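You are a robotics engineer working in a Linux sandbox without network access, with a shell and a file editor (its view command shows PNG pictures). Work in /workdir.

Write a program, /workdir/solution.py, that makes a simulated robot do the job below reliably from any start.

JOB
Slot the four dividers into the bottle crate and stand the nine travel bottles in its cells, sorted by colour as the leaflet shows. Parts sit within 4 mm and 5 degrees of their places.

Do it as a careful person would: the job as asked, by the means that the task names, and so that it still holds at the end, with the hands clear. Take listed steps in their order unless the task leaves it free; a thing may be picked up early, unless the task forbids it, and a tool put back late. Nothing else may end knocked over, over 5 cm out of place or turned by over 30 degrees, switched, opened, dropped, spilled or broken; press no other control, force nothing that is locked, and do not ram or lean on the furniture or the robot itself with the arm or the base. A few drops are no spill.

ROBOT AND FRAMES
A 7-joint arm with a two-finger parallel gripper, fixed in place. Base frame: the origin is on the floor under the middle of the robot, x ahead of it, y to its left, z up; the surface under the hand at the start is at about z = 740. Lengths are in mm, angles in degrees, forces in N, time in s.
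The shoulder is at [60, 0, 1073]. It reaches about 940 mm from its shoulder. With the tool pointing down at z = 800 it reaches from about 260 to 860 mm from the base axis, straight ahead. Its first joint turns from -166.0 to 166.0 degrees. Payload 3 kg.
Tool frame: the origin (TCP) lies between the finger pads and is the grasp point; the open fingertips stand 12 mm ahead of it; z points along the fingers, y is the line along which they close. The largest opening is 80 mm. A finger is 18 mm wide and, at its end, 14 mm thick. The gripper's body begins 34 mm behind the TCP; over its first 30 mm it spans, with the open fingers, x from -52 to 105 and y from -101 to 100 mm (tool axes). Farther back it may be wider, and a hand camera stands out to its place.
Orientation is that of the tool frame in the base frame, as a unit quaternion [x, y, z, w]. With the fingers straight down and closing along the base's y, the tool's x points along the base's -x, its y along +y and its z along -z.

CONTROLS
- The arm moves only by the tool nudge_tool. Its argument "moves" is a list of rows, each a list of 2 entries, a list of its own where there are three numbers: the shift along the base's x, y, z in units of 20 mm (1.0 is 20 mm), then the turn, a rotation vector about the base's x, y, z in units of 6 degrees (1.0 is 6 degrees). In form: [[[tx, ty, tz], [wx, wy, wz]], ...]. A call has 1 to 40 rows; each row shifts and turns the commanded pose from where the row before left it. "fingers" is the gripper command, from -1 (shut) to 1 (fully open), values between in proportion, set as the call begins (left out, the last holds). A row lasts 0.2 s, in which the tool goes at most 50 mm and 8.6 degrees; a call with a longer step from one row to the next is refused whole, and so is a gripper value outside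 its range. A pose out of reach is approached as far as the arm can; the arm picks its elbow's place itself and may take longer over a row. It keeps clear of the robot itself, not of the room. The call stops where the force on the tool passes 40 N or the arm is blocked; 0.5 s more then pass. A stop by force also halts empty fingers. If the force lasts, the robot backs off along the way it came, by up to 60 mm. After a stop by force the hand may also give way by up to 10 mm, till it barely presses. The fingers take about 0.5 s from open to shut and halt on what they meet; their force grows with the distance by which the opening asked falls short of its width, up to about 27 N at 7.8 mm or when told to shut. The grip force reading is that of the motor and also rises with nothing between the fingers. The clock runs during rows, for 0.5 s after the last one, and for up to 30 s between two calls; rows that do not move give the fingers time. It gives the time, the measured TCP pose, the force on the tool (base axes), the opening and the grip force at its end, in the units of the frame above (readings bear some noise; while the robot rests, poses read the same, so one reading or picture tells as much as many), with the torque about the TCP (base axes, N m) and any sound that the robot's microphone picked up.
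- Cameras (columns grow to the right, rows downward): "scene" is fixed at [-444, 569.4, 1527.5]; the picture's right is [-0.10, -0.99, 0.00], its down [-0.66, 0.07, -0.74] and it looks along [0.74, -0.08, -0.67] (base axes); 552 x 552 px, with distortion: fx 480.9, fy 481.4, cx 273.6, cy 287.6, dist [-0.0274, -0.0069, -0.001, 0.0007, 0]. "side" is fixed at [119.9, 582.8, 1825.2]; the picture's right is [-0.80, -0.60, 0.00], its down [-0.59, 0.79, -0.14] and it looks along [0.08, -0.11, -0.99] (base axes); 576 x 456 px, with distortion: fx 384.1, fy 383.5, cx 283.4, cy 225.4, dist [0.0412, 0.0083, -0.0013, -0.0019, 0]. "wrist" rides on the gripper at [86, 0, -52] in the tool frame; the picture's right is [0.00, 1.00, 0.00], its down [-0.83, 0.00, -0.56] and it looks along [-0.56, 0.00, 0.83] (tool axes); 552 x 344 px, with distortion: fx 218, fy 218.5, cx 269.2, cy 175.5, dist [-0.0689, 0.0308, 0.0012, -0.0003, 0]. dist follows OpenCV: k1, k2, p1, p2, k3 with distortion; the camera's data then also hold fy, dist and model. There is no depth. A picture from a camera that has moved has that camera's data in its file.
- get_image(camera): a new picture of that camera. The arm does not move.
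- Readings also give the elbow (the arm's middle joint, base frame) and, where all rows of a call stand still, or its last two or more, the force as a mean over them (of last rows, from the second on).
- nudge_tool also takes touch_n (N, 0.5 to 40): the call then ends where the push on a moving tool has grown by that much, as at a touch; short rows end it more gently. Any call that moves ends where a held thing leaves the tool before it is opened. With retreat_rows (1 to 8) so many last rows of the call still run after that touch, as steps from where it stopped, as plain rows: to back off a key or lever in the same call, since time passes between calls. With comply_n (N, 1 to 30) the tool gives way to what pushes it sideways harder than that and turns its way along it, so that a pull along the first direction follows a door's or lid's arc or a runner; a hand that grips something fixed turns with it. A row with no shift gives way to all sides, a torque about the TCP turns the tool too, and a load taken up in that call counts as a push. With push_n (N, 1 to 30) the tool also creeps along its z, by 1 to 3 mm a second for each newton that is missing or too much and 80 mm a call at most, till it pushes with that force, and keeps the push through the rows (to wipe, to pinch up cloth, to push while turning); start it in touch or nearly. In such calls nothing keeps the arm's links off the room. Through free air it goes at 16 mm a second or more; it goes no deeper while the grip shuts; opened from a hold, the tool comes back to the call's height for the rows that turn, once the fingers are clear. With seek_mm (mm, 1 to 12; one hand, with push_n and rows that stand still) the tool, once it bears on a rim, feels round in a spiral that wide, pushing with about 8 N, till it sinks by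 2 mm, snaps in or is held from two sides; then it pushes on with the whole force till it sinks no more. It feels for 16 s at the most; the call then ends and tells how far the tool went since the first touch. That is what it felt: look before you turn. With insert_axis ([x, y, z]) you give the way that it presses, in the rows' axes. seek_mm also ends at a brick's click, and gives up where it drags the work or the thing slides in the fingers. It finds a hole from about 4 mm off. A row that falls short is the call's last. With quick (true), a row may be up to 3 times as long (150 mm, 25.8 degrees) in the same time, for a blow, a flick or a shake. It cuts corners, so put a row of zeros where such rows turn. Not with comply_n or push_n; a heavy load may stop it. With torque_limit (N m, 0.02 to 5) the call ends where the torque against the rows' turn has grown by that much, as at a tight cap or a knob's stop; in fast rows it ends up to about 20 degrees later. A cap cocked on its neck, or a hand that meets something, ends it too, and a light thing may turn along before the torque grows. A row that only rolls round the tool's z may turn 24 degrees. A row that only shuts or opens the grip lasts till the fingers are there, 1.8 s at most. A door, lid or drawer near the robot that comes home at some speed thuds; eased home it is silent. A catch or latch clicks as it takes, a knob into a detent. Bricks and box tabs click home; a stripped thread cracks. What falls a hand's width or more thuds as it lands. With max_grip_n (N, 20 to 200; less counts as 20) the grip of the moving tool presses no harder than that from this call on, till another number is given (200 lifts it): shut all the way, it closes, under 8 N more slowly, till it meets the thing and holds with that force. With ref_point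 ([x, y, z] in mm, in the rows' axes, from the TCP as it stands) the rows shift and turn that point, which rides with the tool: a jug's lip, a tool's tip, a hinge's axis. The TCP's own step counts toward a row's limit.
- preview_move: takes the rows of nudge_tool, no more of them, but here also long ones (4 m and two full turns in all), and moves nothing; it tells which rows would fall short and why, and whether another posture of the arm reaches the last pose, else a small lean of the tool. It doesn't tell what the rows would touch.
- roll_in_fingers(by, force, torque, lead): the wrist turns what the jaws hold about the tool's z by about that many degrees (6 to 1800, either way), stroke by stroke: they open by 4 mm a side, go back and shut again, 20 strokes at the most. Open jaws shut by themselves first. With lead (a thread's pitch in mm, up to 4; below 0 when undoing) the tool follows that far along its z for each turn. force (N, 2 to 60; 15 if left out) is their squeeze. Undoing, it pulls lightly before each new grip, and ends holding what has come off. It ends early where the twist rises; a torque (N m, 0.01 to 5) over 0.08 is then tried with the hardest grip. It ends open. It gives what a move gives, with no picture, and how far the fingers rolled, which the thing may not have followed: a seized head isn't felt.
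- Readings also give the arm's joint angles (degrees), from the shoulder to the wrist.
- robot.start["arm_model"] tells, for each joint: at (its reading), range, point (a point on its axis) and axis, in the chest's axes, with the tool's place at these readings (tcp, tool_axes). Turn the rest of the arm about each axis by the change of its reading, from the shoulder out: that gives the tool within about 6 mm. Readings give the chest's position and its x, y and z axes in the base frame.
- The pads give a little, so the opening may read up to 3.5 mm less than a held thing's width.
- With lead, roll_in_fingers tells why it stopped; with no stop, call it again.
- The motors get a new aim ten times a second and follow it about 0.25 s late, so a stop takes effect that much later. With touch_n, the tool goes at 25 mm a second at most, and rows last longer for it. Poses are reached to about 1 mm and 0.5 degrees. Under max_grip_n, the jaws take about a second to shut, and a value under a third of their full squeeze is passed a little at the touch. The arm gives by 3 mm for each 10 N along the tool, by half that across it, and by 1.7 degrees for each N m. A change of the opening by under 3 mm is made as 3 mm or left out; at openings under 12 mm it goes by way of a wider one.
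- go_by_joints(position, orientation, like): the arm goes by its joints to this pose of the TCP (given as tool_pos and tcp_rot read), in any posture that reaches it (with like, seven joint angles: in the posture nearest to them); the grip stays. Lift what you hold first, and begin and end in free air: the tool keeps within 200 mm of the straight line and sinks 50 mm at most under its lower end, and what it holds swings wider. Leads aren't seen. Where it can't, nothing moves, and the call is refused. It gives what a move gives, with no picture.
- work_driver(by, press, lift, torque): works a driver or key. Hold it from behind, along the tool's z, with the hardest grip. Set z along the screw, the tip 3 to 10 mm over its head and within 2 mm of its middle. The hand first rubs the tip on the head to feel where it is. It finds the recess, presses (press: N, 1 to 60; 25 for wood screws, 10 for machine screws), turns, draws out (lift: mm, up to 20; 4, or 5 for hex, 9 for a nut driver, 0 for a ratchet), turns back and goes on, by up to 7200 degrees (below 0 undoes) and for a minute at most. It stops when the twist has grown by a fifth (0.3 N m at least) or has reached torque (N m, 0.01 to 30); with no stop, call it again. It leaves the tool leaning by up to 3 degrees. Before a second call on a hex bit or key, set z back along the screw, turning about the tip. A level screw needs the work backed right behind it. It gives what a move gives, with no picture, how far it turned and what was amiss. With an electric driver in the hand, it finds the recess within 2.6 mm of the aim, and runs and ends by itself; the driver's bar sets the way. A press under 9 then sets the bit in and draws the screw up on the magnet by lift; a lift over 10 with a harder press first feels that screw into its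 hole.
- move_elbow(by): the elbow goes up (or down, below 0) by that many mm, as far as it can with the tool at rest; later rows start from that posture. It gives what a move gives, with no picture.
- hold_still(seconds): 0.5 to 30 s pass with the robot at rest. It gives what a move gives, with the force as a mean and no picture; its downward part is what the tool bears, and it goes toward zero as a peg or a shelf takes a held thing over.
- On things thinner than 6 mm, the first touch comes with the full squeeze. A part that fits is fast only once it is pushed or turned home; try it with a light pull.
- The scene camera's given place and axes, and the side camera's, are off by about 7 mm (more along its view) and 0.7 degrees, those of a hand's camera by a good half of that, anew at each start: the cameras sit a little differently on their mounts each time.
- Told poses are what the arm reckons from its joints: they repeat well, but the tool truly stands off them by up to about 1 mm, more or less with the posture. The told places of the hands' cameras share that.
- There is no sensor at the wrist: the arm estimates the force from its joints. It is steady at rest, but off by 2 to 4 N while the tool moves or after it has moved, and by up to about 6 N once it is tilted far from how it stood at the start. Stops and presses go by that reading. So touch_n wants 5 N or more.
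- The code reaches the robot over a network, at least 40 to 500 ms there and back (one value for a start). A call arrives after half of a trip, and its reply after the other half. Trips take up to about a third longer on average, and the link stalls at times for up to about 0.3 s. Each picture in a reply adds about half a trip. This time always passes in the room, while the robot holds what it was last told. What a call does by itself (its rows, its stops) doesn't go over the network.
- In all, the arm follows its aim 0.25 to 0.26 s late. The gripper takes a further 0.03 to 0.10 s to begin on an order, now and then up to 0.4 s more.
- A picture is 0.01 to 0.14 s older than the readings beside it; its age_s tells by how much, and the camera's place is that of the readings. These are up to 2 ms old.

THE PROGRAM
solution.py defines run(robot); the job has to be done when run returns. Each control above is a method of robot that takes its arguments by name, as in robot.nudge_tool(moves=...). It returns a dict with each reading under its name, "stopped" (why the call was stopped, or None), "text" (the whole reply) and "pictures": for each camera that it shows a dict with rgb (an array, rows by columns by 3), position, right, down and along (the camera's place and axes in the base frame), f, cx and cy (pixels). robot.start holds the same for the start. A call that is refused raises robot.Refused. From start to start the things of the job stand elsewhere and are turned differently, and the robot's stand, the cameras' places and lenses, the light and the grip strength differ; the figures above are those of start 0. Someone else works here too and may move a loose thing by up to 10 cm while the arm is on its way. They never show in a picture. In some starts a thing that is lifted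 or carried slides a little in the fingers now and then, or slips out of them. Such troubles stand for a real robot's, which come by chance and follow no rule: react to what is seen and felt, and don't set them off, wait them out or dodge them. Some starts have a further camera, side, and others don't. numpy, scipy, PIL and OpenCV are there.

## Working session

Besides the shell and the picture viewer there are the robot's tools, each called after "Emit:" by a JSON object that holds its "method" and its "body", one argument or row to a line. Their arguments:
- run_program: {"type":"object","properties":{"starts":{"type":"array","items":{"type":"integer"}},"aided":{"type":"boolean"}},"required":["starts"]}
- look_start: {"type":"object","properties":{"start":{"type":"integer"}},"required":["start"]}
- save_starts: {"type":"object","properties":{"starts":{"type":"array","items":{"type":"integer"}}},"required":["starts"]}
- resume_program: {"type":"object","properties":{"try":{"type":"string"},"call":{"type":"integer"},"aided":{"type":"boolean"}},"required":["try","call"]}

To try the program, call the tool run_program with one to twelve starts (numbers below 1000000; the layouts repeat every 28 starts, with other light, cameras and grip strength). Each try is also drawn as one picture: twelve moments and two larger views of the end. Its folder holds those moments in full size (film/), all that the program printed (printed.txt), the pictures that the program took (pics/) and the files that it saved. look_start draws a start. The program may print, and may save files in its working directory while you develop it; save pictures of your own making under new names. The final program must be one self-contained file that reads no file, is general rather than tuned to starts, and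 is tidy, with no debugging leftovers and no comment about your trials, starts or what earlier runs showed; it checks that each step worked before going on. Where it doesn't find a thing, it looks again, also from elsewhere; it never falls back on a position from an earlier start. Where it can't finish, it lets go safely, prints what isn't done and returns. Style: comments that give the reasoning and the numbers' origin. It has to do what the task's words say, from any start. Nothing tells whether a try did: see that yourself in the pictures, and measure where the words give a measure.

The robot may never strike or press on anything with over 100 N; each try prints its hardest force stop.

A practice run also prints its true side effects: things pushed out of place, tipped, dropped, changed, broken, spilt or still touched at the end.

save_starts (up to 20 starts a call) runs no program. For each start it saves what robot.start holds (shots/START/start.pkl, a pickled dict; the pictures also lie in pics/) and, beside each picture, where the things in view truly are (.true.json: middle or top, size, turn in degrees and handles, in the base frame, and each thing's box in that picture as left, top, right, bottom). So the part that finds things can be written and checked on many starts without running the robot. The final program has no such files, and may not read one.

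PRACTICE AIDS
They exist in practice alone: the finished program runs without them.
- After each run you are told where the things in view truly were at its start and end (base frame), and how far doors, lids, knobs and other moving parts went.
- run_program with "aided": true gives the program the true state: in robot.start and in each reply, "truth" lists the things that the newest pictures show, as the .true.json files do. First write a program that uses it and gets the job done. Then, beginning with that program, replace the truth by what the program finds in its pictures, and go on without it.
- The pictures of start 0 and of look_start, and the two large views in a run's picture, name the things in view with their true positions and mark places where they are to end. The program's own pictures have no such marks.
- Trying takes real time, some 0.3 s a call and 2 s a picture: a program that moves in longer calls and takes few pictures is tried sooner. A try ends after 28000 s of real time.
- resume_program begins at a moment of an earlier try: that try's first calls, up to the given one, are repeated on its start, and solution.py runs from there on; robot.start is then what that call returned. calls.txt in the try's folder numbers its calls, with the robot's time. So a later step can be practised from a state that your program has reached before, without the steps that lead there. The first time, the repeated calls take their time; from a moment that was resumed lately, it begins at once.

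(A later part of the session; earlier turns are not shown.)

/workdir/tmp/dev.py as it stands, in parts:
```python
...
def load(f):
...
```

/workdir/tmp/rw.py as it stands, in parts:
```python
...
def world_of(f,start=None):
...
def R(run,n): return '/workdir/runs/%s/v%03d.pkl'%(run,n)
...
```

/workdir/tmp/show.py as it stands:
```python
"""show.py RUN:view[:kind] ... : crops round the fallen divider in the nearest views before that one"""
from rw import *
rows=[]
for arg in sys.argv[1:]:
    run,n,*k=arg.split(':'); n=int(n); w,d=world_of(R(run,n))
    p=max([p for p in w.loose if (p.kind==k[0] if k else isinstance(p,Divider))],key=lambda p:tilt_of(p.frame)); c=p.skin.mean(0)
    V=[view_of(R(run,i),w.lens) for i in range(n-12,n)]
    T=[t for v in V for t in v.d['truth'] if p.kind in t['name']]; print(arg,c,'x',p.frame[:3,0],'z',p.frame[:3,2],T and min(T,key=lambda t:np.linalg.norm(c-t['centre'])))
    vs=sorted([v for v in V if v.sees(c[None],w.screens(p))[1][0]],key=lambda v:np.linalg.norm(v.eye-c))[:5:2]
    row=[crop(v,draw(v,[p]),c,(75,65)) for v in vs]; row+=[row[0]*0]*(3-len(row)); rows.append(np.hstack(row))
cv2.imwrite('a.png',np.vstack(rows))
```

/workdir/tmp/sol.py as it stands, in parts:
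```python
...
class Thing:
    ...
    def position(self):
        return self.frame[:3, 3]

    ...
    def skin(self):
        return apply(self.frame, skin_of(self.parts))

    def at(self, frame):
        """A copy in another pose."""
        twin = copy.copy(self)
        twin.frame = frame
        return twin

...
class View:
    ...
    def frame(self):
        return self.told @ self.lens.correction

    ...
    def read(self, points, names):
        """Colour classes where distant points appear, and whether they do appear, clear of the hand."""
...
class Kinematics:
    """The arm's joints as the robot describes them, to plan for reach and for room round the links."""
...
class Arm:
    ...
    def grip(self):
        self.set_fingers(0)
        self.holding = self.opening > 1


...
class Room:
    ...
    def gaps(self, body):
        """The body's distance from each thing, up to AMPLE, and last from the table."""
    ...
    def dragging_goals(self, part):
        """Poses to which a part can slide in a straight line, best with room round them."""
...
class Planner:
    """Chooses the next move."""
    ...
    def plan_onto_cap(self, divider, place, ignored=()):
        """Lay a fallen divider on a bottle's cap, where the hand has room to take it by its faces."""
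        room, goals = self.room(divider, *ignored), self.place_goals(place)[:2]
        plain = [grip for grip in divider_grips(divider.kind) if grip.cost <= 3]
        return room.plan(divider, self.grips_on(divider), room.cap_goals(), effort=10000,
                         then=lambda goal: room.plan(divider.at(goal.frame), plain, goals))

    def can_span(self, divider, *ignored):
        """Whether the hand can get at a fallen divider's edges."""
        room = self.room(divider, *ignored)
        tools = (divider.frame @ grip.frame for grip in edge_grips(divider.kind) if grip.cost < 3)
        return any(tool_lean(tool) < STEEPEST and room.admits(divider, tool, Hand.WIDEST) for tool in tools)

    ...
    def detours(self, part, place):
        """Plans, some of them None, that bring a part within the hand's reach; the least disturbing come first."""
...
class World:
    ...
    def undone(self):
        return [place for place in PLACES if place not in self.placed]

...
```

```bash
cd /workdir && cat src/60_plan.py
```

```text
# ---------------------------------------------------------------------------- planning a move

CARRY = 320.0        # the TCP's height over the table on the way: a held bottle then clears standing ones by 50 mm
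FAR = 760.0          # how far from the shoulder the wrist can be at that height
BACK_OFF = 60.0      # the fingers come and go along their own axis for this far
STEEPEST = 52.0      # a tool that leans more brings the arm's wrist down to the table
TUMBLE = 180.0       # a bottle that slips and topples over comes to lie within this distance, as a rule
RELEASE = 6.0        # by this much the fingers open wider than a part to let it go
DEPTH = 22.0         # a part reaches this far past the TCP: 12 mm short of the housing, and safe if it slides

# Costs only rank the choices: about 1 for each thing that makes a move a little less sure.
# The tool's pose in a part's frame as the fingers close (`frame`) and once they hold it (`held`).
Grip = namedtuple("Grip", "cost frame held width")
# The pose in which a part is let go, `drop` mm over where it comes to rest; `place` if that is one of PLACES.
Goal = namedtuple("Goal", "cost frame drop place", defaults=(1.5, None))
Move = namedtuple("Move", "cost part grip opening goal")


@functools.lru_cache(maxsize=None)
def divider_grips(kind):
    """Grips on the upper edge, best where the camera just sees the near end, 79 mm from the TCP.

    The others serve where a divider stands at the end of the arm's reach: off its middle, with
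    the tool leaning along it or even a little across it.
    """
    divider, grips = Divider(np.eye(4), kind), []
    alongs, leans = (0, 25, -25, 45, -45, 65, -65), (0, 10, -10, 20, -20)
    for side, along, lean, depth in lattice((0, 180), alongs, leans, (DEPTH, 10)):
        x = max(0.0, divider.half - 79) + along
        spot = turn(Z, side) @ shift(x=-x, z=-depth)
        held = spot @ turn(Y, 180 + lean)
        if abs(x) < divider.half - 15 and Hand(held, 20).distance(divider.skin).min() > 5:
            cost = abs(along) / 15 + abs(lean) / 5 + (DEPTH - depth) / 4
            grips += [Grip(cost + abs(skew), spot @ turn(X, skew) @ turn(Y, 180 + lean), held, Divider.THICKNESS)
                      for skew in (0, 3, -3, 6, -6, 9, -9, 12, -12, 15, -15)]
    return grips


@functools.lru_cache(maxsize=None)
def edge_grips(kind):
    """Grips across the 70 mm of a divider that lies too flat for a finger to get behind it.

    They end with the fingertips just over the lower of its edges; the rest of the way is felt.
    """
    half, grips = Divider.LENGTHS[kind] / 2, []
    alongs, skews, leans = np.linspace(-1, 1, 9), range(-15, 16, 5), (0, 8, -8, 16, -16)
    for side, roll, along, skew, lean in lattice((90, -90), (0, 180), alongs, skews, leans):
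        spot = shift(along * (half - 9), 0, -Divider.HEIGHT / 2) @ turn(X, side + skew) @ turn(Y, lean) @ turn(Z, roll)
        frame = spot @ shift(z=Divider.HEIGHT / 2 * abs(np.sin(np.radians(skew))) - 13.5)
        grips.append(Grip(2 * abs(along) + abs(skew) / 8 + abs(lean) / 8, frame, frame, Divider.HEIGHT))
    return grips


@functools.lru_cache(maxsize=None)
def bottle_grips():
    """Grips across either side, from over the cap to square on, in which the housing clears the bottle.

    No finger fits between two bottles in the crate, but one does in the gap that four of them leave at
    their corners. So there are grips across the corners too, which friction keeps from turning.
    """
    bottle, grips = Bottle(np.eye(4), None), []
    leans = (0, 15, -15, 30, -30, 45, -45, 60, -60, 75, -75, 90, -90, 110, -110, 130, -130)
    square = lattice((0, 90, 180, 270), leans, (12, DEPTH, 32, 45, 66, 95, 110), (0, 5, 9))
    # The cells' diagonal runs at 33.5 degrees to their long side.
    diagonal = lattice(np.add.outer((90, 270), both(33.5)).ravel(), (0, 8, -8, 16, -16), (12, DEPTH), [0])
    for roll, lean, depth, back in np.vstack([square, diagonal]):
        frame = shift(z=Bottle.HALF - depth) @ turn(Z, roll) @ turn(Y, 180 + lean) @ shift(z=-back)
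        width = np.ptp(bottle.parts[0].corners @ frame[:3, 1])
        # The pads should lie well on the bottle, best on its flat sides, and its weight should not twist it in them.
        lever = abs(np.sin(np.radians(lean)) * (Bottle.HALF - depth))
        cost = (depth < DEPTH) + (back / 6) ** 2 + lever / 50 + (roll % 180 > 0) / 4 + 1.5 * (roll % 90 > 0)
        if Hand(frame, width + 8).distance(bottle.skin).min() > 3:
            grips.append(Grip(cost, frame, frame, width))
    return grips


def grips_for(part):
    """All grips on a part. A fallen bottle may also be taken askew: it turns square in the closing fingers."""
    if isinstance(part, Divider):
        return divider_grips(part.kind) + ([] if part.stands else edge_grips(part.kind))
    if part.stands:
        return bottle_grips()
    square = [grip for grip in bottle_grips() if np.abs(grip.frame[:2, 1]).max() > 0.99]
    return [grip._replace(cost=grip.cost + abs(twist) / 12, frame=turn(Z, twist) @ grip.frame)
            for twist in (0, 6, -6, 12, -12, 24, -24) for grip in square]


def presses_for(part):
    """Grips of no width: the shut fingers press on top of a part, to drag it; best near its middle."""
    skin, spine, presses = part.skin, apply(part.frame, part.SPINE), []
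    for spot in spine:
        top = skin[np.linalg.norm((skin - spot)[:, :2], axis=1) < 16, 2].max()
        for yaw, lean in lattice(heading(spine[1] - spine[0]) + np.arange(0, 360, 30), (0, 20, -20)):
            frame = inverse(part.frame) @ pointing_down((*spot[:2], top), yaw, lean) @ shift(z=-15)
            presses.append(Grip(np.linalg.norm(spot - spine[0]) / 30, frame, frame, 0.0))
    return presses


def tool_lean(frame):
    return 180 - tilt_of(frame)


def poses_along(path):
    """Poses close together on straight lines through the given ones."""
    yield path[0]
    for start, end in zip(path, path[1:]):
        distance, angle = gap_between(start, end)
        count = int(max(distance / 20, angle / 10)) + 1
        yield from (stepped(start, step_between(start, end) * (index + 1) / count) for index in range(count))


class Room:
    """What the hand, the arm and a held part have to keep clear of.

    A plan leaves margins that a `tight` room gives away when it is checked after a closer look.
    """

    AMPLE = 25.0

    def __init__(self, model, table, things, tight=False):
        self.model, self.table, self.things = model, table, things
        self.margin, self.slack = (0.5, model.SLACK) if tight else (2.5, 0.0)
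        self.skins = [thing.skin for thing in things]
        self.boxes = np.array([(skin.min(0) - self.AMPLE, skin.max(0) + self.AMPLE) for skin in self.skins])
        self.is_ground = np.array([thing.GROUND for thing in things] + [True])

    def gaps(self, body):
        """The body's distance from each thing, up to AMPLE, and last from the table."""
        points = body.skin
        low, high = points.min(0), points.max(0)
        gaps = np.r_[np.full(len(self.things), self.AMPLE), low[2] - self.table.height]
        for index in np.flatnonzero(np.all((self.boxes[:, 0] < high) & (self.boxes[:, 1] > low), axis=1)):
            skin, (start, end) = self.skins[index], self.boxes[index]
            own = points[np.all((points > start) & (points < end), axis=1)]
            other = skin[np.all((skin > low - self.AMPLE) & (skin < high + self.AMPLE), axis=1)]
            gaps[index] = min(self.things[index].distance(own).min(initial=self.AMPLE),
                              body.distance(other).min(initial=self.AMPLE))
        return gaps

    def clears(self, body, path, least):
        """Whether the body keeps the given distances all along a path."""
        return all(np.all(self.gaps(body.at(frame)) >= least) for frame in poses_along(path))

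    def over(self, frame):
        """The pose raised to carrying height. A level tool is turned down, or its housing would reach the leaflet."""
        if tool_lean(frame) > STEEPEST + self.model.SLACK:
            frame = stepped(frame, np.r_[0, 0, 0, (tool_lean(frame) - 35) * unit(np.cross(Z, frame[:3, 2]))])
        return self.model.drawn_in(frame, self.table.height + CARRY, FAR)

    def beside(self, frame):
        """A pose at carrying height from which the camera sees the sides of what the fingers point at."""
        poses = (self.over(frame @ shift(y=side)) for side in (80, -80))
        return next((aside for aside in poses if self.reaches([aside])), self.over(frame))

    def empty_way(self, tool):
        """The way out from a grip with open fingers; the way in is the same."""
        clear = tool @ shift(z=-BACK_OFF)
        return [tool, clear, self.over(clear)]

    def laden_way(self, tool):
        """The way up with a part, straight up for more than a divider's height; the way down is the same."""
        return [tool, shift(z=90) @ tool, self.over(tool)]

    def reaches(self, way):
        """Whether the arm can come down the way with room for its links."""
        joints = None
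        for frame in reversed(way):
            joints = self.model.solve(frame, joints, self.slack)
            if joints is None:
                return False
            balls = self.model.links(joints)
            gaps = [thing.distance(balls).min() for thing in self.things] + [balls[:, 2].min() - self.table.height]
            if min(gaps) < self.model.LINK_RADIUS - self.slack:
                return False
        return True

    def passes(self, way, opening):
        """Whether the empty hand can come down the way."""
        return self.reaches(way) and self.clears(Hand(way[0], opening), way, self.margin)

    def admits(self, part, tool, opening, extra=0.0):
        """Whether the tool can take the part, or leave it, in these poses; with no opening, press on it."""
        least = np.where(self.is_ground, min(2.0, self.margin), self.margin + extra)
        hand = Hand(tool, opening)
        ways = [self.empty_way(tool), self.laden_way(tool)]
        if np.any(self.gaps(hand) < least) or not all(map(self.reaches, ways)):
            return False
        carried = [frame @ inverse(tool) @ part.frame for frame in ways[1]]
        return all(self.clears(hand, way, least) for way in ways) and (not opening or self.frees(part, carried, least))

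    def frees(self, part, path, least):
        """A part may touch things where it rests; it only must not come closer to them along the path."""
        return self.clears(part, path, np.minimum(least, self.gaps(part) - 1.5))

    def can_leave(self, part, grip, goal):
        """Whether a part that is held in this way can be left at the goal."""
        tool, there = goal.frame @ grip.held, part.at(goal.frame)
        if grip.width:
            free = goal.place and isinstance(part, Divider) or self.gaps(there).min() > -2     # the shapes lack slots
        else:
            free = self.clears(Hand(tool, 0), [part.frame @ grip.frame, tool], self.margin)
        opening = grip.width and grip.width + RELEASE
        return free and tool_lean(tool) < STEEPEST + self.slack and self.admits(there, tool, opening)

    def allows(self, move):
        return (self.admits(move.part, move.part.frame @ move.grip.frame, move.opening)
                and self.can_leave(move.part, move.grip, move.goal))

    def shortcut(self, part, grip, start, end):
        """A low way with a held part between two tool poses, so that it would not fall far; None if there is none."""
        for height in (45, 90):
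            ends = [self.model.solve(shift(z=height) @ tool, slack=self.slack) for tool in (start, end)]
            if all(joints is not None for joints in ends):
                way = self.model.arc(*ends)
                if (self.clears(Hand(start, grip.width), way, 12) and self.reaches(way)
                        and self.clears(part, [frame @ inverse(grip.held) for frame in way], 12)):
                    return way
        return None

    def free_spots(self, near, berth=TUMBLE, count=12):
        """Spots on the bare table with room round them, as (cost, x, y, azimuth).

        The best are in easy reach, near the given point and by `berth` inside the table's edge.
        """
        spots = lattice(*(np.arange(low, high, 20.0) for low, high in zip(self.table.low, self.table.high)))
        room = inset = self.table.inset(spots)
        for thing, skin in zip(self.things, self.skins):
            outline = cv2.convexHull(skin[:, :2].astype(np.float32))
            # A board is no hindrance to the hand, and a fallen divider will need room for all of it.
            extra = 20 if isinstance(thing, Board) else -70 if isinstance(thing, Divider) and not thing.stands else 0
            gap = np.array([-cv2.pointPolygonTest(outline, tuple(spot), True) for spot in spots])
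            room = np.minimum(room, np.where(gap > 35, gap + extra, gap))
        out = spots - self.model.shoulder[:2]
        costs = np.abs(np.linalg.norm(out, axis=1) - 550) / 120 + np.linalg.norm(spots - near[:2], axis=1) / 200
        costs = np.where(room > 45, costs - np.minimum(room, 120) / 30 - np.minimum(inset, berth) / 70, np.inf)
        chosen = []
        while len(chosen) < count and np.isfinite(costs.min()):
            best = costs.argmin()
            chosen.append((costs[best], *spots[best], heading(out[best])))
            costs[np.linalg.norm(spots - spots[best], axis=1) < 55] = np.inf
        return chosen

    def standing_goals(self, part, spots):
        height = self.table.height + part.STANDING + 1.5
        return [Goal(cost, upright(x, y, height, azimuth + yaw))
                for cost, x, y, azimuth in spots for yaw in range(0, 360, 45)]

    def lying_goals(self, spots):
        """Poses on a side or an edge, best with the cap toward the robot, where a leaning tool can take it."""
        goals = []
        for (cost, x, y, azimuth), yaw, roll in itertools.product(spots, range(-120, 121, 30), range(0, 360, 90)):
            height = self.table.height + (Bottle.THICKNESS if roll % 180 else Bottle.WIDTH) / 2 + 1.5
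            frame = upright(x, y, height, azimuth + yaw) @ turn(Y, -90) @ turn(Z, roll)
            ends = apply(frame, lattice([0], [0], both(Bottle.HALF)))
            if self.table.inset(ends).min() > 25 and self.gaps(Bottle(frame, None))[:-1].min() > 6:
                goals.append(Goal(cost + abs(yaw) / 90, frame))
        return goals

    def cap_goals(self):
        """Poses for a divider flat on the cap of a standing bottle, best one with room round it."""
        goals, high = [], [thing for thing in self.things if not thing.GROUND]
        for bottle in (thing for thing in high if isinstance(thing, Bottle) and thing.stands):
            room = min(thing.distance(bottle.position) for thing in high if thing is not bottle)
            top = shift(*bottle.position) @ shift(z=Bottle.HALF + Divider.THICKNESS / 2 + 1.5)
            goals += [Goal(-min(room, 150) / 40, top @ turn(Z, yaw) @ turn(X, side) @ shift(z=Divider.HEIGHT / 2))
                      for yaw, side in lattice(range(0, 360, 30), (90, -90))]
        return goals

    def room_round(self, part):
        """How far the nearest high thing is from a part's middle, seen from above; 120 mm do for the housing."""
        middle = part.skin.mean(0)
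        return min(120, *(np.linalg.norm((skin - middle)[:, :2], axis=1).min()
                          for skin, low in zip(self.skins, self.is_ground) if not low))

    def dragging_goals(self, part):
        """Poses to which a part can slide in a straight line, best with room round them."""
        goals, inset = [], min(10, self.table.inset(part.skin).min() - 2)
        for distance, direction in lattice((30, 50, 90, 140, 200, 270), range(0, 360, 10)):
            moved = part.at(shift(*(distance * turn(Z, direction)[:3, 0])) @ part.frame)
            if self.table.inset(moved.skin).min() > inset and self.frees(part, [part.frame, moved.frame], self.margin):
                goals.append(Goal(distance / 100 - self.room_round(moved) / 20, moved.frame, 0.0))
        return goals

    def opening_for(self, part, grip):
        """At what cost and how wide the fingers can come down round the part. Wide and with room beside is best."""
        tool = part.frame @ grip.frame
        if not grip.width:
            return (0 if self.admits(part, tool, 0) else np.inf), 0.0
        span = 2 * np.abs(apply(inverse(tool), part.skin)[:, 1]).max() if isinstance(part, Bottle) else grip.width
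        for cost, (spare, extra) in enumerate(((18, 4.5), (9, 0))):
            opening = min(span + spare, Hand.WIDEST)
            if self.admits(part, tool, opening, extra):
                return cost, opening
        return np.inf, None

    def plan(self, part, grips, goals, then=None, effort=3000):
        """The best move of the part to one of the goals; None if so many checks find none.

        `then`, if given, tells for a goal whether the job can go on from there.
        """
        steepest = 100 if isinstance(part, Divider) else STEEPEST     # a divider may lie high on a bottle's cap
        grips = [grip for grip in grips if tool_lean(part.frame @ grip.frame) < steepest]
        if not grips or not goals:
            return None
        first = np.array([tool_lean(part.frame @ grip.frame) for grip in grips])
        last = np.degrees(np.arccos(np.clip(-np.array([grip.held[:3, 2] for grip in grips])
                                            @ np.array([goal.frame[2, :3] for goal in goals]).T, -1, 1)))
        costs = np.add.outer([grip.cost for grip in grips] + (first / 40) ** 2, [goal.cost for goal in goals])
        costs = np.where(last < STEEPEST, costs + (last / 40) ** 2, np.inf)
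        openings = {}
        while effort > 0 and np.isfinite(costs.min()):
            i, j = np.unravel_index(costs.argmin(), costs.shape)
            if i not in openings:
                extra, openings[i] = self.opening_for(part, grips[i])
                costs[i] += extra
            elif not self.can_leave(part, grips[i], goals[j]):
                costs[i, j], effort = np.inf, effort - 1
            elif then and not then(goals[j]):
                costs[:, j], effort = np.inf, effort - 100
            else:
                return Move(costs[i, j], part, grips[i], openings[i], goals[j])
        return None


class Planner:
    """Chooses the next move."""

    def __init__(self, model, world):
        self.model, self.world = model, world
        self.failures = []          # the part's position and the grip in each move that failed, to try another next
        self.parked = set()         # bottles that were stood on a free spot

    def room(self, *but, tight=False):
        return Room(self.model, self.world.table, self.world.things(*but), tight)

    def grips_on(self, part):
        failed = Counter(frame.tobytes() for position, frame in self.failures
                         if np.linalg.norm(position - part.position) < 20)
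        return [grip._replace(cost=grip.cost + 4 * failed[grip.frame.tobytes()]) for grip in grips_for(part)]

    def place_goals(self, place):
        """A part may go in either way round. If the fingers cannot follow it all the way, it slides down the rest."""
        frame = self.world.crate.place(*place)
        return [Goal(drop / 8, shift(z=drop) @ frame @ turn(Z, yaw), drop, place)
                for drop in (0.5, 4, 8, 12, 16, 22, 28, 34, 39) for yaw in (0, 180)]

    def plan_aside(self, bottle, ignored=()):
        """Stand a bottle on a free spot or, if the tool cannot lean that far for it, lay it down better."""
        room, grips = self.room(bottle, *ignored), self.grips_on(bottle)
        for berth in (TUMBLE, 0):
            spots = (self.room() if bottle.stands else self.room(bottle)).free_spots(bottle.position, berth)
            standing = room.standing_goals(bottle, spots)
            move = room.plan(bottle, grips, standing) or room.plan(
                bottle, grips, room.lying_goals(spots),
                then=lambda goal: room.plan(bottle.at(goal.frame), bottle_grips(), standing, effort=200))
            if move:
                return move
        return None

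    def plan_onto_cap(self, divider, place, ignored=()):
        """Lay a fallen divider on a bottle's cap, where the hand has room to take it by its faces."""
        room, goals = self.room(divider, *ignored), self.place_goals(place)[:2]
        plain = [grip for grip in divider_grips(divider.kind) if grip.cost <= 3]
        return room.plan(divider, self.grips_on(divider), room.cap_goals(), effort=10000,
                         then=lambda goal: room.plan(divider.at(goal.frame), plain, goals))

    def can_span(self, divider, *ignored):
        """Whether the hand can get at a fallen divider's edges."""
        room = self.room(divider, *ignored)
        tools = (divider.frame @ grip.frame for grip in edge_grips(divider.kind) if grip.cost < 3)
        return any(tool_lean(tool) < STEEPEST and room.admits(divider, tool, Hand.WIDEST) for tool in tools)

    def plan_room(self, divider, within):
        """Stand the bottle nearest to a fallen divider on a free spot: it is out of the way, and its cap is free."""
        gaps = {part: divider.distance(part.skin).min() for part in self.world.loose if isinstance(part, Bottle)}
        bottles = [part for part in sorted(gaps, key=gaps.get) if gaps[part] < within and part not in self.parked]
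        return next(filter(None, map(self.plan_aside, bottles)), None)

    def plan_drag(self, part, will_do):
        """Drag a fallen part to a pose of which `will_do`, given a copy of it there, approves.

        The fingers press only over the bare table: a board or the crate would go with them.
        """
        room = self.room(part)
        presses = [press for press in presses_for(part) if self.world.is_bare((part.frame @ press.frame)[:3, 3])]
        if not presses or abs(tilt_of(part.frame) - 90) > 50:
            return None
        return room.plan(part, presses, room.dragging_goals(part), then=lambda goal: will_do(part.at(goal.frame)))

    def detours(self, part, place):
        """Plans, some of them None, that bring a part within the hand's reach; the least disturbing come first."""
        loose, placed = ([bottle for bottle in group if isinstance(bottle, Bottle)]
                         for group in (self.world.loose, self.world.placed.values()))
        if isinstance(part, Bottle):
            yield self.plan_past(part, place, loose)
            yield self.plan_drag(part, lambda moved: self.plan_aside(moved, [part]))
            yield placed and self.plan_past(part, place, loose + placed)
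        else:
            yield self.can_span(part) and self.plan_room(part, np.inf)
            yield self.plan_past(part, place, loose)
            yield self.plan_drag(part, lambda moved: self.can_span(moved, part))
            yield self.plan_room(part, 110)
            room_round = self.room(part).room_round
            yield self.plan_drag(part, lambda moved: room_round(moved) > room_round(part) + 5)

    def plan_toward(self, part, place, ignored=()):
        """A move that takes the part to the place, or else is a step on the way there."""
        move = None
        if place[0] == part.kind and (part.stands or isinstance(part, Divider)):
            move = self.room(part, *ignored).plan(part, self.grips_on(part), self.place_goals(place))
        if move or part in self.parked:
            return move
        move = self.plan_aside(part, ignored) if isinstance(part, Bottle) else self.plan_onto_cap(part, place, ignored)
        return move and move._replace(cost=move.cost + 100)

    def plan_past(self, part, place, movable):
        """A move that takes away one of the movable bottles that are in the part's way."""
        movable = [bottle for bottle in movable if bottle is not part]
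        move = movable and self.plan_toward(part, place, movable)
        for bottle in movable if move else ():
            if not self.room(part, *(other for other in movable if other is not bottle)).allows(move):
                aside = self.plan_aside(bottle)
                if aside:
                    return aside
        return None

    def choose(self, place):
        """The next move toward filling the place; None if there is none."""
        world = self.world
        bottles = [part for part in world.loose if isinstance(part, Bottle)]
        wanted = [part for part in world.loose if part.kind == place[0]]
        standing, fallen = ([part for part in wanted if part.stands == stands] for stands in (True, False))
        # The housing reaches 101 mm to the sides, so a bottle that lies as near to the crate, or stands
        # amiss in it, is best fetched before the crate fills.
        urgent = [bottle for bottle in bottles if not bottle.stands and world.crate.distance(bottle.skin).min() < 110]
        urgent += [bottle for bottle in bottles if bottle.stands and world.in_crate(bottle)]
        # Else a fallen part is easier to get at once the others are gone, but on the crate it is in their way.
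        urgent += [part for part in fallen if isinstance(part, Divider) and world.crate.distance(part.skin).min() < 5]
        for parts in (urgent, standing, fallen):
            moves = list(filter(None, (self.plan_toward(part, place) for part in parts)))
            if moves:
                # Parts at the ends of the reach allow few grips, so they go first, while the crate has room for any.
                return min(moves, key=lambda move: move.cost - self.model.strain(move.part.position) / 40)
            for moves in itertools.zip_longest(*(self.detours(part, place) for part in parts)):
                if any(moves):
                    return next(filter(None, moves))
        return None

    def goal_for_held(self, place):
        """Where the held part can go, as it now lies in the fingers: the place, if any, or else a free spot."""
        part, room = self.world.held, self.room(tight=True)
        goals = self.place_goals(place) if place and place[0] == part.kind else []
        spots = room.free_spots(part.position)
        goals += room.standing_goals(part, spots) + (room.lying_goals(spots) if isinstance(part, Bottle) else [])
        return next((goal for goal in goals if room.can_leave(part, self.world.grip, goal)), None)
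```

```bash
cd /workdir/tmp && python3 show.py 028_start431:54:long 028_start431:68:long; cat a22.py; cat psim.py; ls ../runs/028_start431 | grep -v pkl
```

```text
028_start431:54:long [ 571.34 -135.76  740.16] x [ 0.73 -0.69 -0.  ] z [-0.69 -0.73  0.04] {'name': 'long divider', 'centre': [572.0, -134.0, 741.0], 'size': [188.0, 3.0, 70.0], 'yaw': 137.0, 'tilt': 90, 'foot_top_z': [740.0, 743.0]}
028_start431:68:long [573.2 -88.9 739.6] x [ 0.72 -0.69  0.01] z [-0.69 -0.72  0.03] {'name': 'long divider', 'centre': [574.0, -88.0, 741.0], 'size': [188.0, 3.0, 70.0], 'yaw': 137.0, 'tilt': 90, 'foot_top_z': [740.0, 743.0]}
from rw import *
for arg in sys.argv[1:]:
    run,n=arg.split(':'); n=int(n)
    w,d=world_of(R(run,n)); st=pickle.load(open('/workdir/shots/%d/start.pkl'%(int(run.split('start')[1])%28),'rb')); K=Kinematics(st); P=Planner(K,w); out=[]
    for k in range(8):
        pl=w.undone()[0]; t=time.time()
        if pl[0] not in DIVIDERS: break
        m=P.choose(pl)
        if not m: out.append('NONE %.0fs'%(time.time()-t)); break
        out.append('%s w%d->%s %s %.0fs'%(m.part.kind,m.grip.width,m.goal.place or 't%d'%tilt_of(m.goal.frame),np.round(m.goal.frame[:2,3]-m.part.position[:2]),time.time()-t))
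        w.remove(m.part); P.parked.discard(m.part); m.part.frame=m.goal.frame if not m.goal.place else w.crate.place(*m.goal.place); w.loose.append(m.part); w.settle(m.part)
        if not m.goal.place and m.part.stands: P.parked.add(m.part)
    print(arg,' | '.join(out))
"""offline planning from a run's surveyed world"""
from rw import *
def sim(run,verbose=True):
    run,_,k=run.partition(':')
    tr=open('/workdir/runs/%s/trace.txt'%run).read(); n=int(tr.split('surveyed to v')[1].split()[0])
    w,d=world_of(R(run,int(k) if k else n)); st=pickle.load(open('/workdir/shots/%d/start.pkl'%(int(run.split('start')[1])%28),'rb'))
    K=Kinematics(st); P=Planner(K,w); out=[]
    for k in range(30):
        if not w.undone(): break
        t=time.time(); pl=w.undone()[0]; m=P.choose(pl)
        if not m: out.append('NONE %s %.0fs'%(pl,time.time()-t)); break
        a=m.part.frame@m.grip.frame; b=m.goal.frame@m.grip.held
        sc='' if m.goal.place or not m.grip.width else ' sc' if P.room(m.part,tight=True).shortcut(m.part,m.grip,a,b) else ' high'
        drop=m.goal.drop
        if not m.goal.place: sc+=' in%d r%d'%(w.table.inset(m.goal.frame[None,:3,3])[0],np.hypot(m.goal.frame[0,3]-60,m.goal.frame[1,3]))
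        out.append('%s%s[c%.1f w%d/%d z%d l%d/%d%s%s%s]'%(m.part.kind[0],m.goal.place[1] if m.goal.place else '*' if tilt_of(m.goal.frame)<8 else '_',m.cost%100 if m.cost<50 else m.cost-100,m.grip.width,m.opening,m.grip.frame[2,3],tool_lean(a),tool_lean(b),' d%d'%drop if drop and drop>2 else '',sc,' %.0fs'%(time.time()-t) if time.time()-t>3 else ''))
        w.remove(m.part); P.parked.discard(m.part); m.part.frame=m.goal.frame if not m.goal.place else w.crate.place(*m.goal.place); w.loose.append(m.part); w.settle(m.part)
        if not m.goal.place and m.part.stands: P.parked.add(m.part)
    print(run,' '.join(out))
if __name__=='__main__':
    for r in sys.argv[1:]: sim(r)
calls.txt
film
film.png
pics
printed.txt
solution.py
trace.txt
```

View /workdir/tmp/a.png

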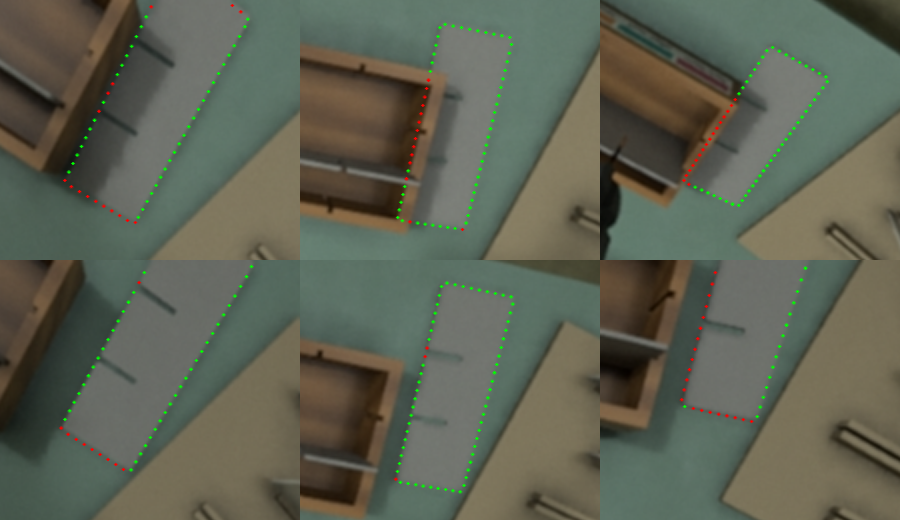

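```bash
cd /workdir/tmp && cat > a31.py <<'E'
from rw import *
run='028_start431'
for n in (54,68):
    w,d=world_of(R(run,n)); st=pickle.load(open('/workdir/shots/11/start.pkl','rb')); K=Kinematics(st); P=Planner(K,w)
    p=[p for p in w.loose if isinstance(p,Divider) and not p.stands][0]; pl=w.undone()[0]
    print(n,pl,p.skin[:,2].min(),p.skin[:,2].max(),w.table.height,'span',P.can_span(p), 'gaps',[(type(t).__name__,round(g,1)) for t,g in zip(P.room(p).things,P.room(p).gaps(p)) if g<25])
    t=time.time(); print('onto',P.plan_onto_cap(p,pl),time.time()-t)
    room=P.room(p); G=room.dragging_goals(p); print('drag goals',len(G),[(np.round(g.frame[:2,3]-p.position[:2]).tolist(),round(g.cost,1),P.can_span(p.at(g.frame),p)) for g in sorted(G,key=lambda g:g.cost)[:40]])
    for i,m in enumerate(P.detours(p,pl)): print(i,m and (m.part.kind,m.grip.width,m.goal.frame[:3,3]-m.part.position),time.time()-t)
    print([(b.kind,b.position.round()) for b in w.loose])
E
python3 a31.py
```

```text
54 ('long', -1) 738.1954478929711 744.3348423870959 739.3143782747087 span False gaps [('Crate', np.float64(3.2)), ('Divider', np.float64(13.1))]
onto None 2.6211259365081787
drag goals 24 [([0.0, 50.0], np.float64(-3.2), False), ([23.0, 19.0], np.float64(-3.1), False), ([19.0, 23.0], np.float64(-3.1), False), ([15.0, 26.0], np.float64(-3.1), False), ([28.0, 10.0], np.float64(-3.0), False), ([10.0, 28.0], np.float64(-3.0), False), ([30.0, 5.0], np.float64(-2.9), False), ([-9.0, 49.0], np.float64(-2.8), False), ([5.0, 30.0], np.float64(-2.8), False), ([30.0, 0.0], np.float64(-2.7), False), ([0.0, 30.0], np.float64(-2.7), False), ([30.0, -5.0], np.float64(-2.5), False), ([-5.0, 30.0], np.float64(-2.5), False), ([28.0, -10.0], np.float64(-2.3), False), ([-10.0, 28.0], np.float64(-2.2), False),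 ([43.0, -25.0], np.float64(-2.1), False), ([26.0, -15.0], np.float64(-2.0), False), ([107.0, -90.0], np.float64(-2.0), False), ([-15.0, 26.0], np.float64(-2.0), False), ([23.0, -19.0], np.float64(-1.8), False), ([-19.0, 23.0], np.float64(-1.7), False), ([38.0, -32.0], np.float64(-1.7), False), ([-23.0, 19.0], np.float64(-1.5), False), ([69.0, -58.0], np.float64(-1.4), False)]
0 False 12.998310804367065
1 None 19.17545461654663
2 None 31.233365058898926
3 None 31.233853340148926
4 ('long', 0.0, array([ 0., 50.,  0.])) 31.63320231437683
[('teal', array([ 206., -531.,  814.])), ('pink', array([ 299., -595.,  814.])), ('teal', array([ 233., -449.,  814.])), ('pink', array([ 303., -343.,  814.])), ('teal', array([ 395., -471.,  814.])), ('orange', array([ 329., -407.,  814.])), ('orange', array([ 333., -534.,  814.])), ('pink', array([ 294., -486.,  814.])), ('orange', array([ 169., -415.,  814.])), ('short', array([749.,  29., 817.])), ('short', array([685.,  63., 817.])), ('long', array([ 548., -160.,  743.]))]
68 ('long', -1) 737.7253662106549 742.8339282121713 739.3143782747087 span False gaps [('Board', np.float64(7.8))]
onto None 2.253195285797119
drag goals 15 [([19.0, -23.0], np.float64(-3.2), False), ([15.0, -26.0], np.float64(-3.0), False), ([10.0, -28.0], np.float64(-2.7), False), ([25.0, -43.0], np.float64(-2.5), False), ([5.0, -30.0], np.float64(-2.5), False), ([0.0, -30.0], np.float64(-2.3), False), ([-5.0, -30.0], np.float64(-2.1), False), ([17.0, -47.0], np.float64(-2.1), False), ([-10.0, -28.0], np.float64(-2.0), False), ([-15.0, -26.0], np.float64(-1.9), False), ([-26.0, -15.0], np.float64(-1.9), False), ([-19.0, -23.0], np.float64(-1.8), False), ([-23.0, -19.0], np.float64(-1.8), False), ([9.0, -49.0], np.float64(-1.7), False), ([45.0, -78.0], np.float64(-1.6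), False)]
0 False 9.239570379257202
1 None 14.679905652999878
2 None 22.54375433921814
3 None 22.544132947921753
4 None 23.904756546020508
[('teal', array([ 206., -531.,  814.])), ('pink', array([ 299., -595.,  814.])), ('teal', array([ 233., -449.,  814.])), ('pink', array([ 303., -343.,  814.])), ('teal', array([ 395., -471.,  814.])), ('orange', array([ 329., -407.,  814.])), ('orange', array([ 333., -534.,  814.])), ('pink', array([ 294., -486.,  814.])), ('orange', array([ 169., -414.,  814.])), ('short', array([748.,  28., 817.])), ('short', array([684.,  61., 817.])), ('long', array([ 550., -113.,  742.]))]
```

View /workdir/runs/028_start431/film.png

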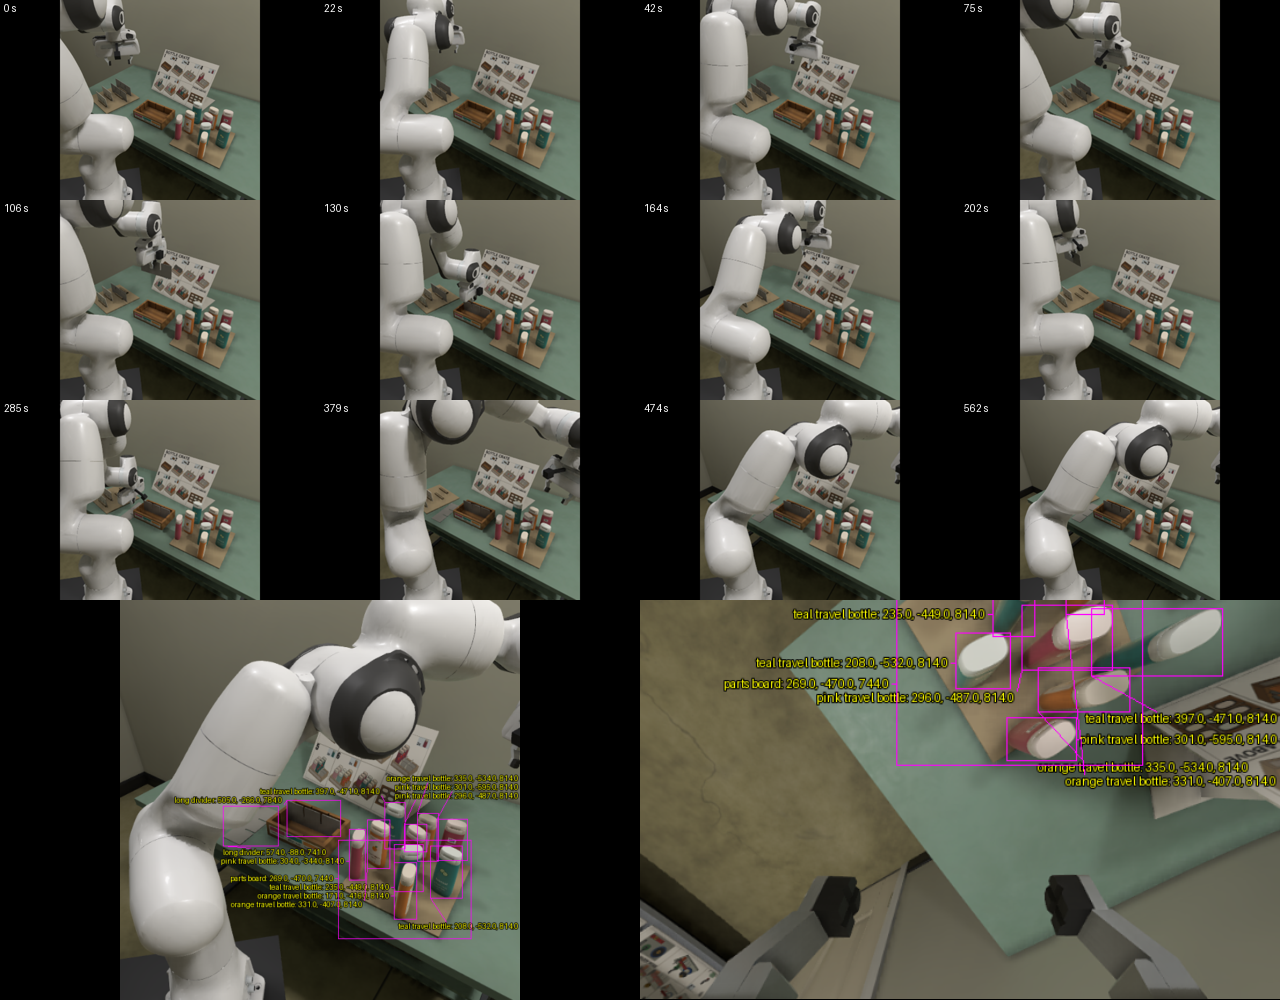

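```bash
cd /workdir && cat > tmp/a32.py <<'E'
import glob,re,collections
L=collections.defaultdict(list)
for f in sorted(glob.glob('/workdir/runs/*/trace.txt')):
    run=f.split('/')[-2]; s=int(run.split('start')[1]); t=open(f).read().splitlines(); last='?'; ev=[]; n=0
    inj=any('INJECT' in l.upper() for l in t)
    for l in t:
        m=re.search(r"MOVE \(.*?\) (\w+) ",l)
        if m: last=m.group(1); n+=1
        if 'slipped out' in l: ev.append(last[0]+str(n))
    L[s%28].append('%s/%d%s:%s(%d)'%(run[:3],s,'i' if inj else '',','.join(ev),n))
for k in sorted(L): print(k,' '.join(L[k]))
E
python3 tmp/a32.py; sed -n 1,200p src/50_arm.py
```

```text
0 010/0:(15) 017/280:(15)
1 010/1:(11) 011/1:(20) 017/281:(17) 024/309i:(13)
2 010/2:(16) 017/282:(14)
3 012/3:(59) 013/3:(17) 024/311i:s15(22) 025/339:p10,o22(22) 028/423:(6)
4 017/284:o13(16)
5 017/285:o11(18) 024/313i:s9(38)
6 012/6:(60) 013/6:(17)
7 016/35:l4(5) 018/35:(0) 019/35:(5)
8 022/316:(20) 025/344:p7(18)
9 022/317:l4,p10(18)
10 016/122:t9,t11,t13(22) 020/290i:(7) 021/290i:(3) 024/290i:(7)
11 020/291i:(12) 022/319:t11,t16(18) 027/403:s3,s5(6) 028/431:l2(3)
12 009/12:o15,o16(16) 010/12:(13) 011/12:(5) 012/12:(13) 013/12:t9(16) 028/432:(4)
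13 020/293i:(6) 021/293i:(4) 022/321:(13) 024/293i:(7)
14 022/322:(15)
15 022/323:p8(19)
16 016/44:p13,p15(26)
17 022/325:(16) 025/353:o14(16)
18 016/74:t3,t18,o22,o24(31)
19 023/327:(15)
20 016/76:(14) 017/300:s5(6) 023/328:(16) 025/356:(21)
21 023/329:(16) 025/357:t11,t13(17) 028/441:(6)
22 023/330:p6,t12,t14(21)
23 016/135:o12(18) 020/303i:(8)
24 021/304i:(11) 023/332:(13)
25 012/25:p6,t19,t21(28) 013/25:p10,p14,t21,t23(29) 027/417:(20) 028/445:s6(9) 028/473:(6)
26 023/334:o14(18)
27 021/307i:(33) 023/335:(13) 024/307i:(33)
# ---------------------------------------------------------------------------- the arm

class Kinematics:
    """The arm's joints as the robot describes them, to plan for reach and for room round the links."""

    WRIST_BACK = 207.0      # from the TCP back along the tool to the level of the wrist's joints
    LINK_RADIUS = 65.0
    SLACK = 5.0             # degrees and mm that a plan keeps in hand for later corrections
    STRETCHED = 38.0        # the elbow is straight at 27 degrees, where the arm loses control of its reach

    def __init__(self, start):
        model = start["arm_model"]
        chest = pose(start["chest position"], np.transpose(start["chest axes"]))
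        self.rest = np.array(model["at"])
        self.points = apply(chest, model["point"])
        self.axes = unit(np.array(model["axis"]) @ chest[:3, :3].T)
        self.tool = chest @ pose(model["tcp"], np.transpose(model["tool_axes"]))
        self.shoulder = self.points[0]
        self.low, self.high = (np.array(model["range"]) + [10, -10]).T
        self.low[3], self.high[3] = self.STRETCHED, self.high[3] + 3

    def chain(self, joints):
        """The tool's pose, and each joint's point and axis."""
        turns = np.tile(np.eye(4), (len(joints), 1, 1))
        turns[:, :3, :3] = Rotation.from_rotvec(self.axes * (joints - self.rest)[:, None], degrees=True).as_matrix()
        turns[:, :3, 3] = self.points - np.einsum("nij,nj->ni", turns[:, :3, :3], self.points)
        frames = np.array(list(itertools.accumulate(turns, np.matmul)))
        points = np.einsum("nij,nj->ni", frames[:, :3, :3], self.points) + frames[:, :3, 3]
        return frames[-1] @ self.tool, points, np.einsum("nij,nj->ni", frames[:, :3, :3], self.axes)

    def solve(self, target, joints=None, slack=0.0):
        """Joint angles for a tool pose with the elbow up, near the given ones; None if out of reach.

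        The joints stay well off their limits, or by `slack` degrees less.
        """
        back = target[:3, 3] - self.WRIST_BACK * target[:3, 2] - self.shoulder
        if np.linalg.norm(back) > 820:   # upper arm, forearm and wrist in one line
            return None
        if joints is None:
            azimuth, middle = heading(back), (self.low[6] + self.high[6]) / 2
            roll = middle + wrap(azimuth + 90 - heading(target[:3, 1]) - middle)
            joints = np.array([azimuth, 20, 0, 100, 0, 60, roll])     # the tool points down at half reach
        scale = np.array([1, 1, 1, 4, 4, 4])    # a degree at the wrist is 4 mm at the TCP
        upright_elbow = np.diag([0, 0, 0.01, 0, 0, 0, 0])
        for _ in range(25):
            tool, points, axes = self.chain(joints)
            error = scale * step_between(tool, target)
            if np.linalg.norm(error) < 0.3:
                return joints
            rates = scale * np.c_[np.radians(np.cross(axes, tool[:3, 3] - points)), axes]
            damped = rates @ rates.T + 0.1 * np.eye(7) + upright_elbow
            step = np.linalg.solve(damped, rates @ error - upright_elbow @ joints)
            joints = np.clip(joints + step / max(1, np.abs(step).max() / 25), self.low - slack, self.high + slack)
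        return None

    def arc(self, start, end):
        """The tool's poses as the joints turn evenly from one set of angles to another."""
        return [self.chain(joints)[0] for joints in np.linspace(start, end, int(np.abs(end - start).max() / 8) + 2)]

    def links(self, joints):
        """Centres of balls that hold the forearm and the wrist."""
        _, points, axes = self.chain(joints)
        return np.vstack([np.linspace(points[3], points[4], 6), points[5] + np.outer((-50, 50), axes[5])])

    def strain(self, point):
        """How far a point lies off the ring round the shoulder in which the tool can be turned every way."""
        return max(0.0, abs(np.linalg.norm((point - self.shoulder)[:2]) - 550) - 170)

    def drawn_in(self, frame, height, radius):
        """The pose raised to a height, its wrist no farther from the shoulder than `radius`."""
        out = (frame[:3, 3] - self.WRIST_BACK * frame[:3, 2] - self.shoulder)[:2]
        wanted = np.clip(np.linalg.norm(out), 300, radius)
        return shift(*(wanted * unit(out) - out), height - frame[2, 3]) @ frame


class Arm:
    """Moves the tool and keeps the last readings."""

    ROW_SHIFT, ROW_TURN, ROWS = 45.0, 8.0, 40    # within a call's limits
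    TOUCH = 8.0                                  # twice the error of the force reading

    def __init__(self, robot):
        self.robot, self.model = robot, Kinematics(robot.start)
        self.holding = False
        self.take(robot.start)
        self.aim = self.tool     # rows count from the commanded pose, which no reply tells

    def take(self, reply):
        self.tool = pose(reply["tool_pos"], Rotation.from_quat(reply["tcp_rot"]).as_matrix())
        self.joints = np.array(reply["joint angles"])
        self.opening, self.force = reply["finger_gap"], np.array(reply["wrist_force"])
        self.stopped = reply["stopped"]

    def finish(self, reply, target):
        """Tells whether the tool has got to the target."""
        self.take(reply)
        distance, angle = gap_between(self.tool, target)
        arrived = not self.stopped and distance < 4 and angle < 2      # four times the arm's usual error
        self.aim = target if arrived else self.tool
        if self.holding and self.opening < 1:
            self.holding = False
            raise Trouble("the part slipped out of the fingers")
        return arrived

    def attempt(self, *targets, pace=1.0, **options):
        """Go in straight lines through the targets; tells whether the tool got there."""
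        rows, last = [], self.aim
        for target in targets:
            step = step_between(last, target)
            distance, angle = gap_between(last, target)
            count = int(max(distance / self.ROW_SHIFT, angle / self.ROW_TURN) / pace) + 1
            rows += [[(step[:3] / count / 20).tolist(), (step[3:] / count / 6).tolist()]] * count
            last = target
        for first in range(0, len(rows), self.ROWS):
            reply = self.robot.nudge_tool(moves=rows[first:first + self.ROWS], **options)
            if reply["stopped"]:
                break
        return self.finish(reply, last)

    def move(self, *targets, **options):
        if not self.attempt(*targets, **options):
            raise Trouble(self.stopped or "the arm fell short")

    def feel(self, *targets):
        """Go slowly and stop at a touch; tells whether the tool got there."""
        return self.attempt(*targets, touch_n=self.TOUCH)

    def settle(self, target):
        """Come to a pose always from the same side, so that the joints' friction leaves the same error."""
        sideways = unit(np.cross(Z, target[:3, 3]))
        self.move(stepped(target, np.r_[3 * sideways + 8 * Z, -1.5 * Z]), target, pace=0.2)

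    def travel(self, target):
        """Swing round to a pose in free air. Going by joints keeps the elbow up and the wrist unwound."""
        goal = self.model.solve(target, slack=self.model.SLACK)
        if goal is None:
            raise Trouble("a pose is out of reach")
        legs = int(abs(goal[0] - self.joints[0] + goal[2] - self.joints[2]) / 50) + 1   # a long arc is refused
        for joints in np.linspace(self.joints, goal, legs + 1)[1:]:
            frame = target if np.allclose(joints, goal) else self.model.chain(joints)[0]
            quaternion = Rotation.from_matrix(frame[:3, :3]).as_quat()
            try:
                reply = self.robot.go_by_joints(position=frame[:3, 3].tolist(), orientation=quaternion.tolist(),
                                                like=joints.tolist())
            except self.robot.Refused:
                self.move(*self.model.arc(self.joints, joints)[1:-1], frame)
                continue
            if not self.finish(reply, frame):
                raise Trouble(self.stopped or "the arm fell short")

    def set_fingers(self, opening):
        self.holding = False
        fingers = float(np.clip(2 * opening / Hand.WIDEST - 1, -1, 1))
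        self.take(self.robot.nudge_tool(moves=[[[0, 0, 0], [0, 0, 0]]] * 3, fingers=fingers))

    def grip(self):
        self.set_fingers(0)
        self.holding = self.opening > 1
```

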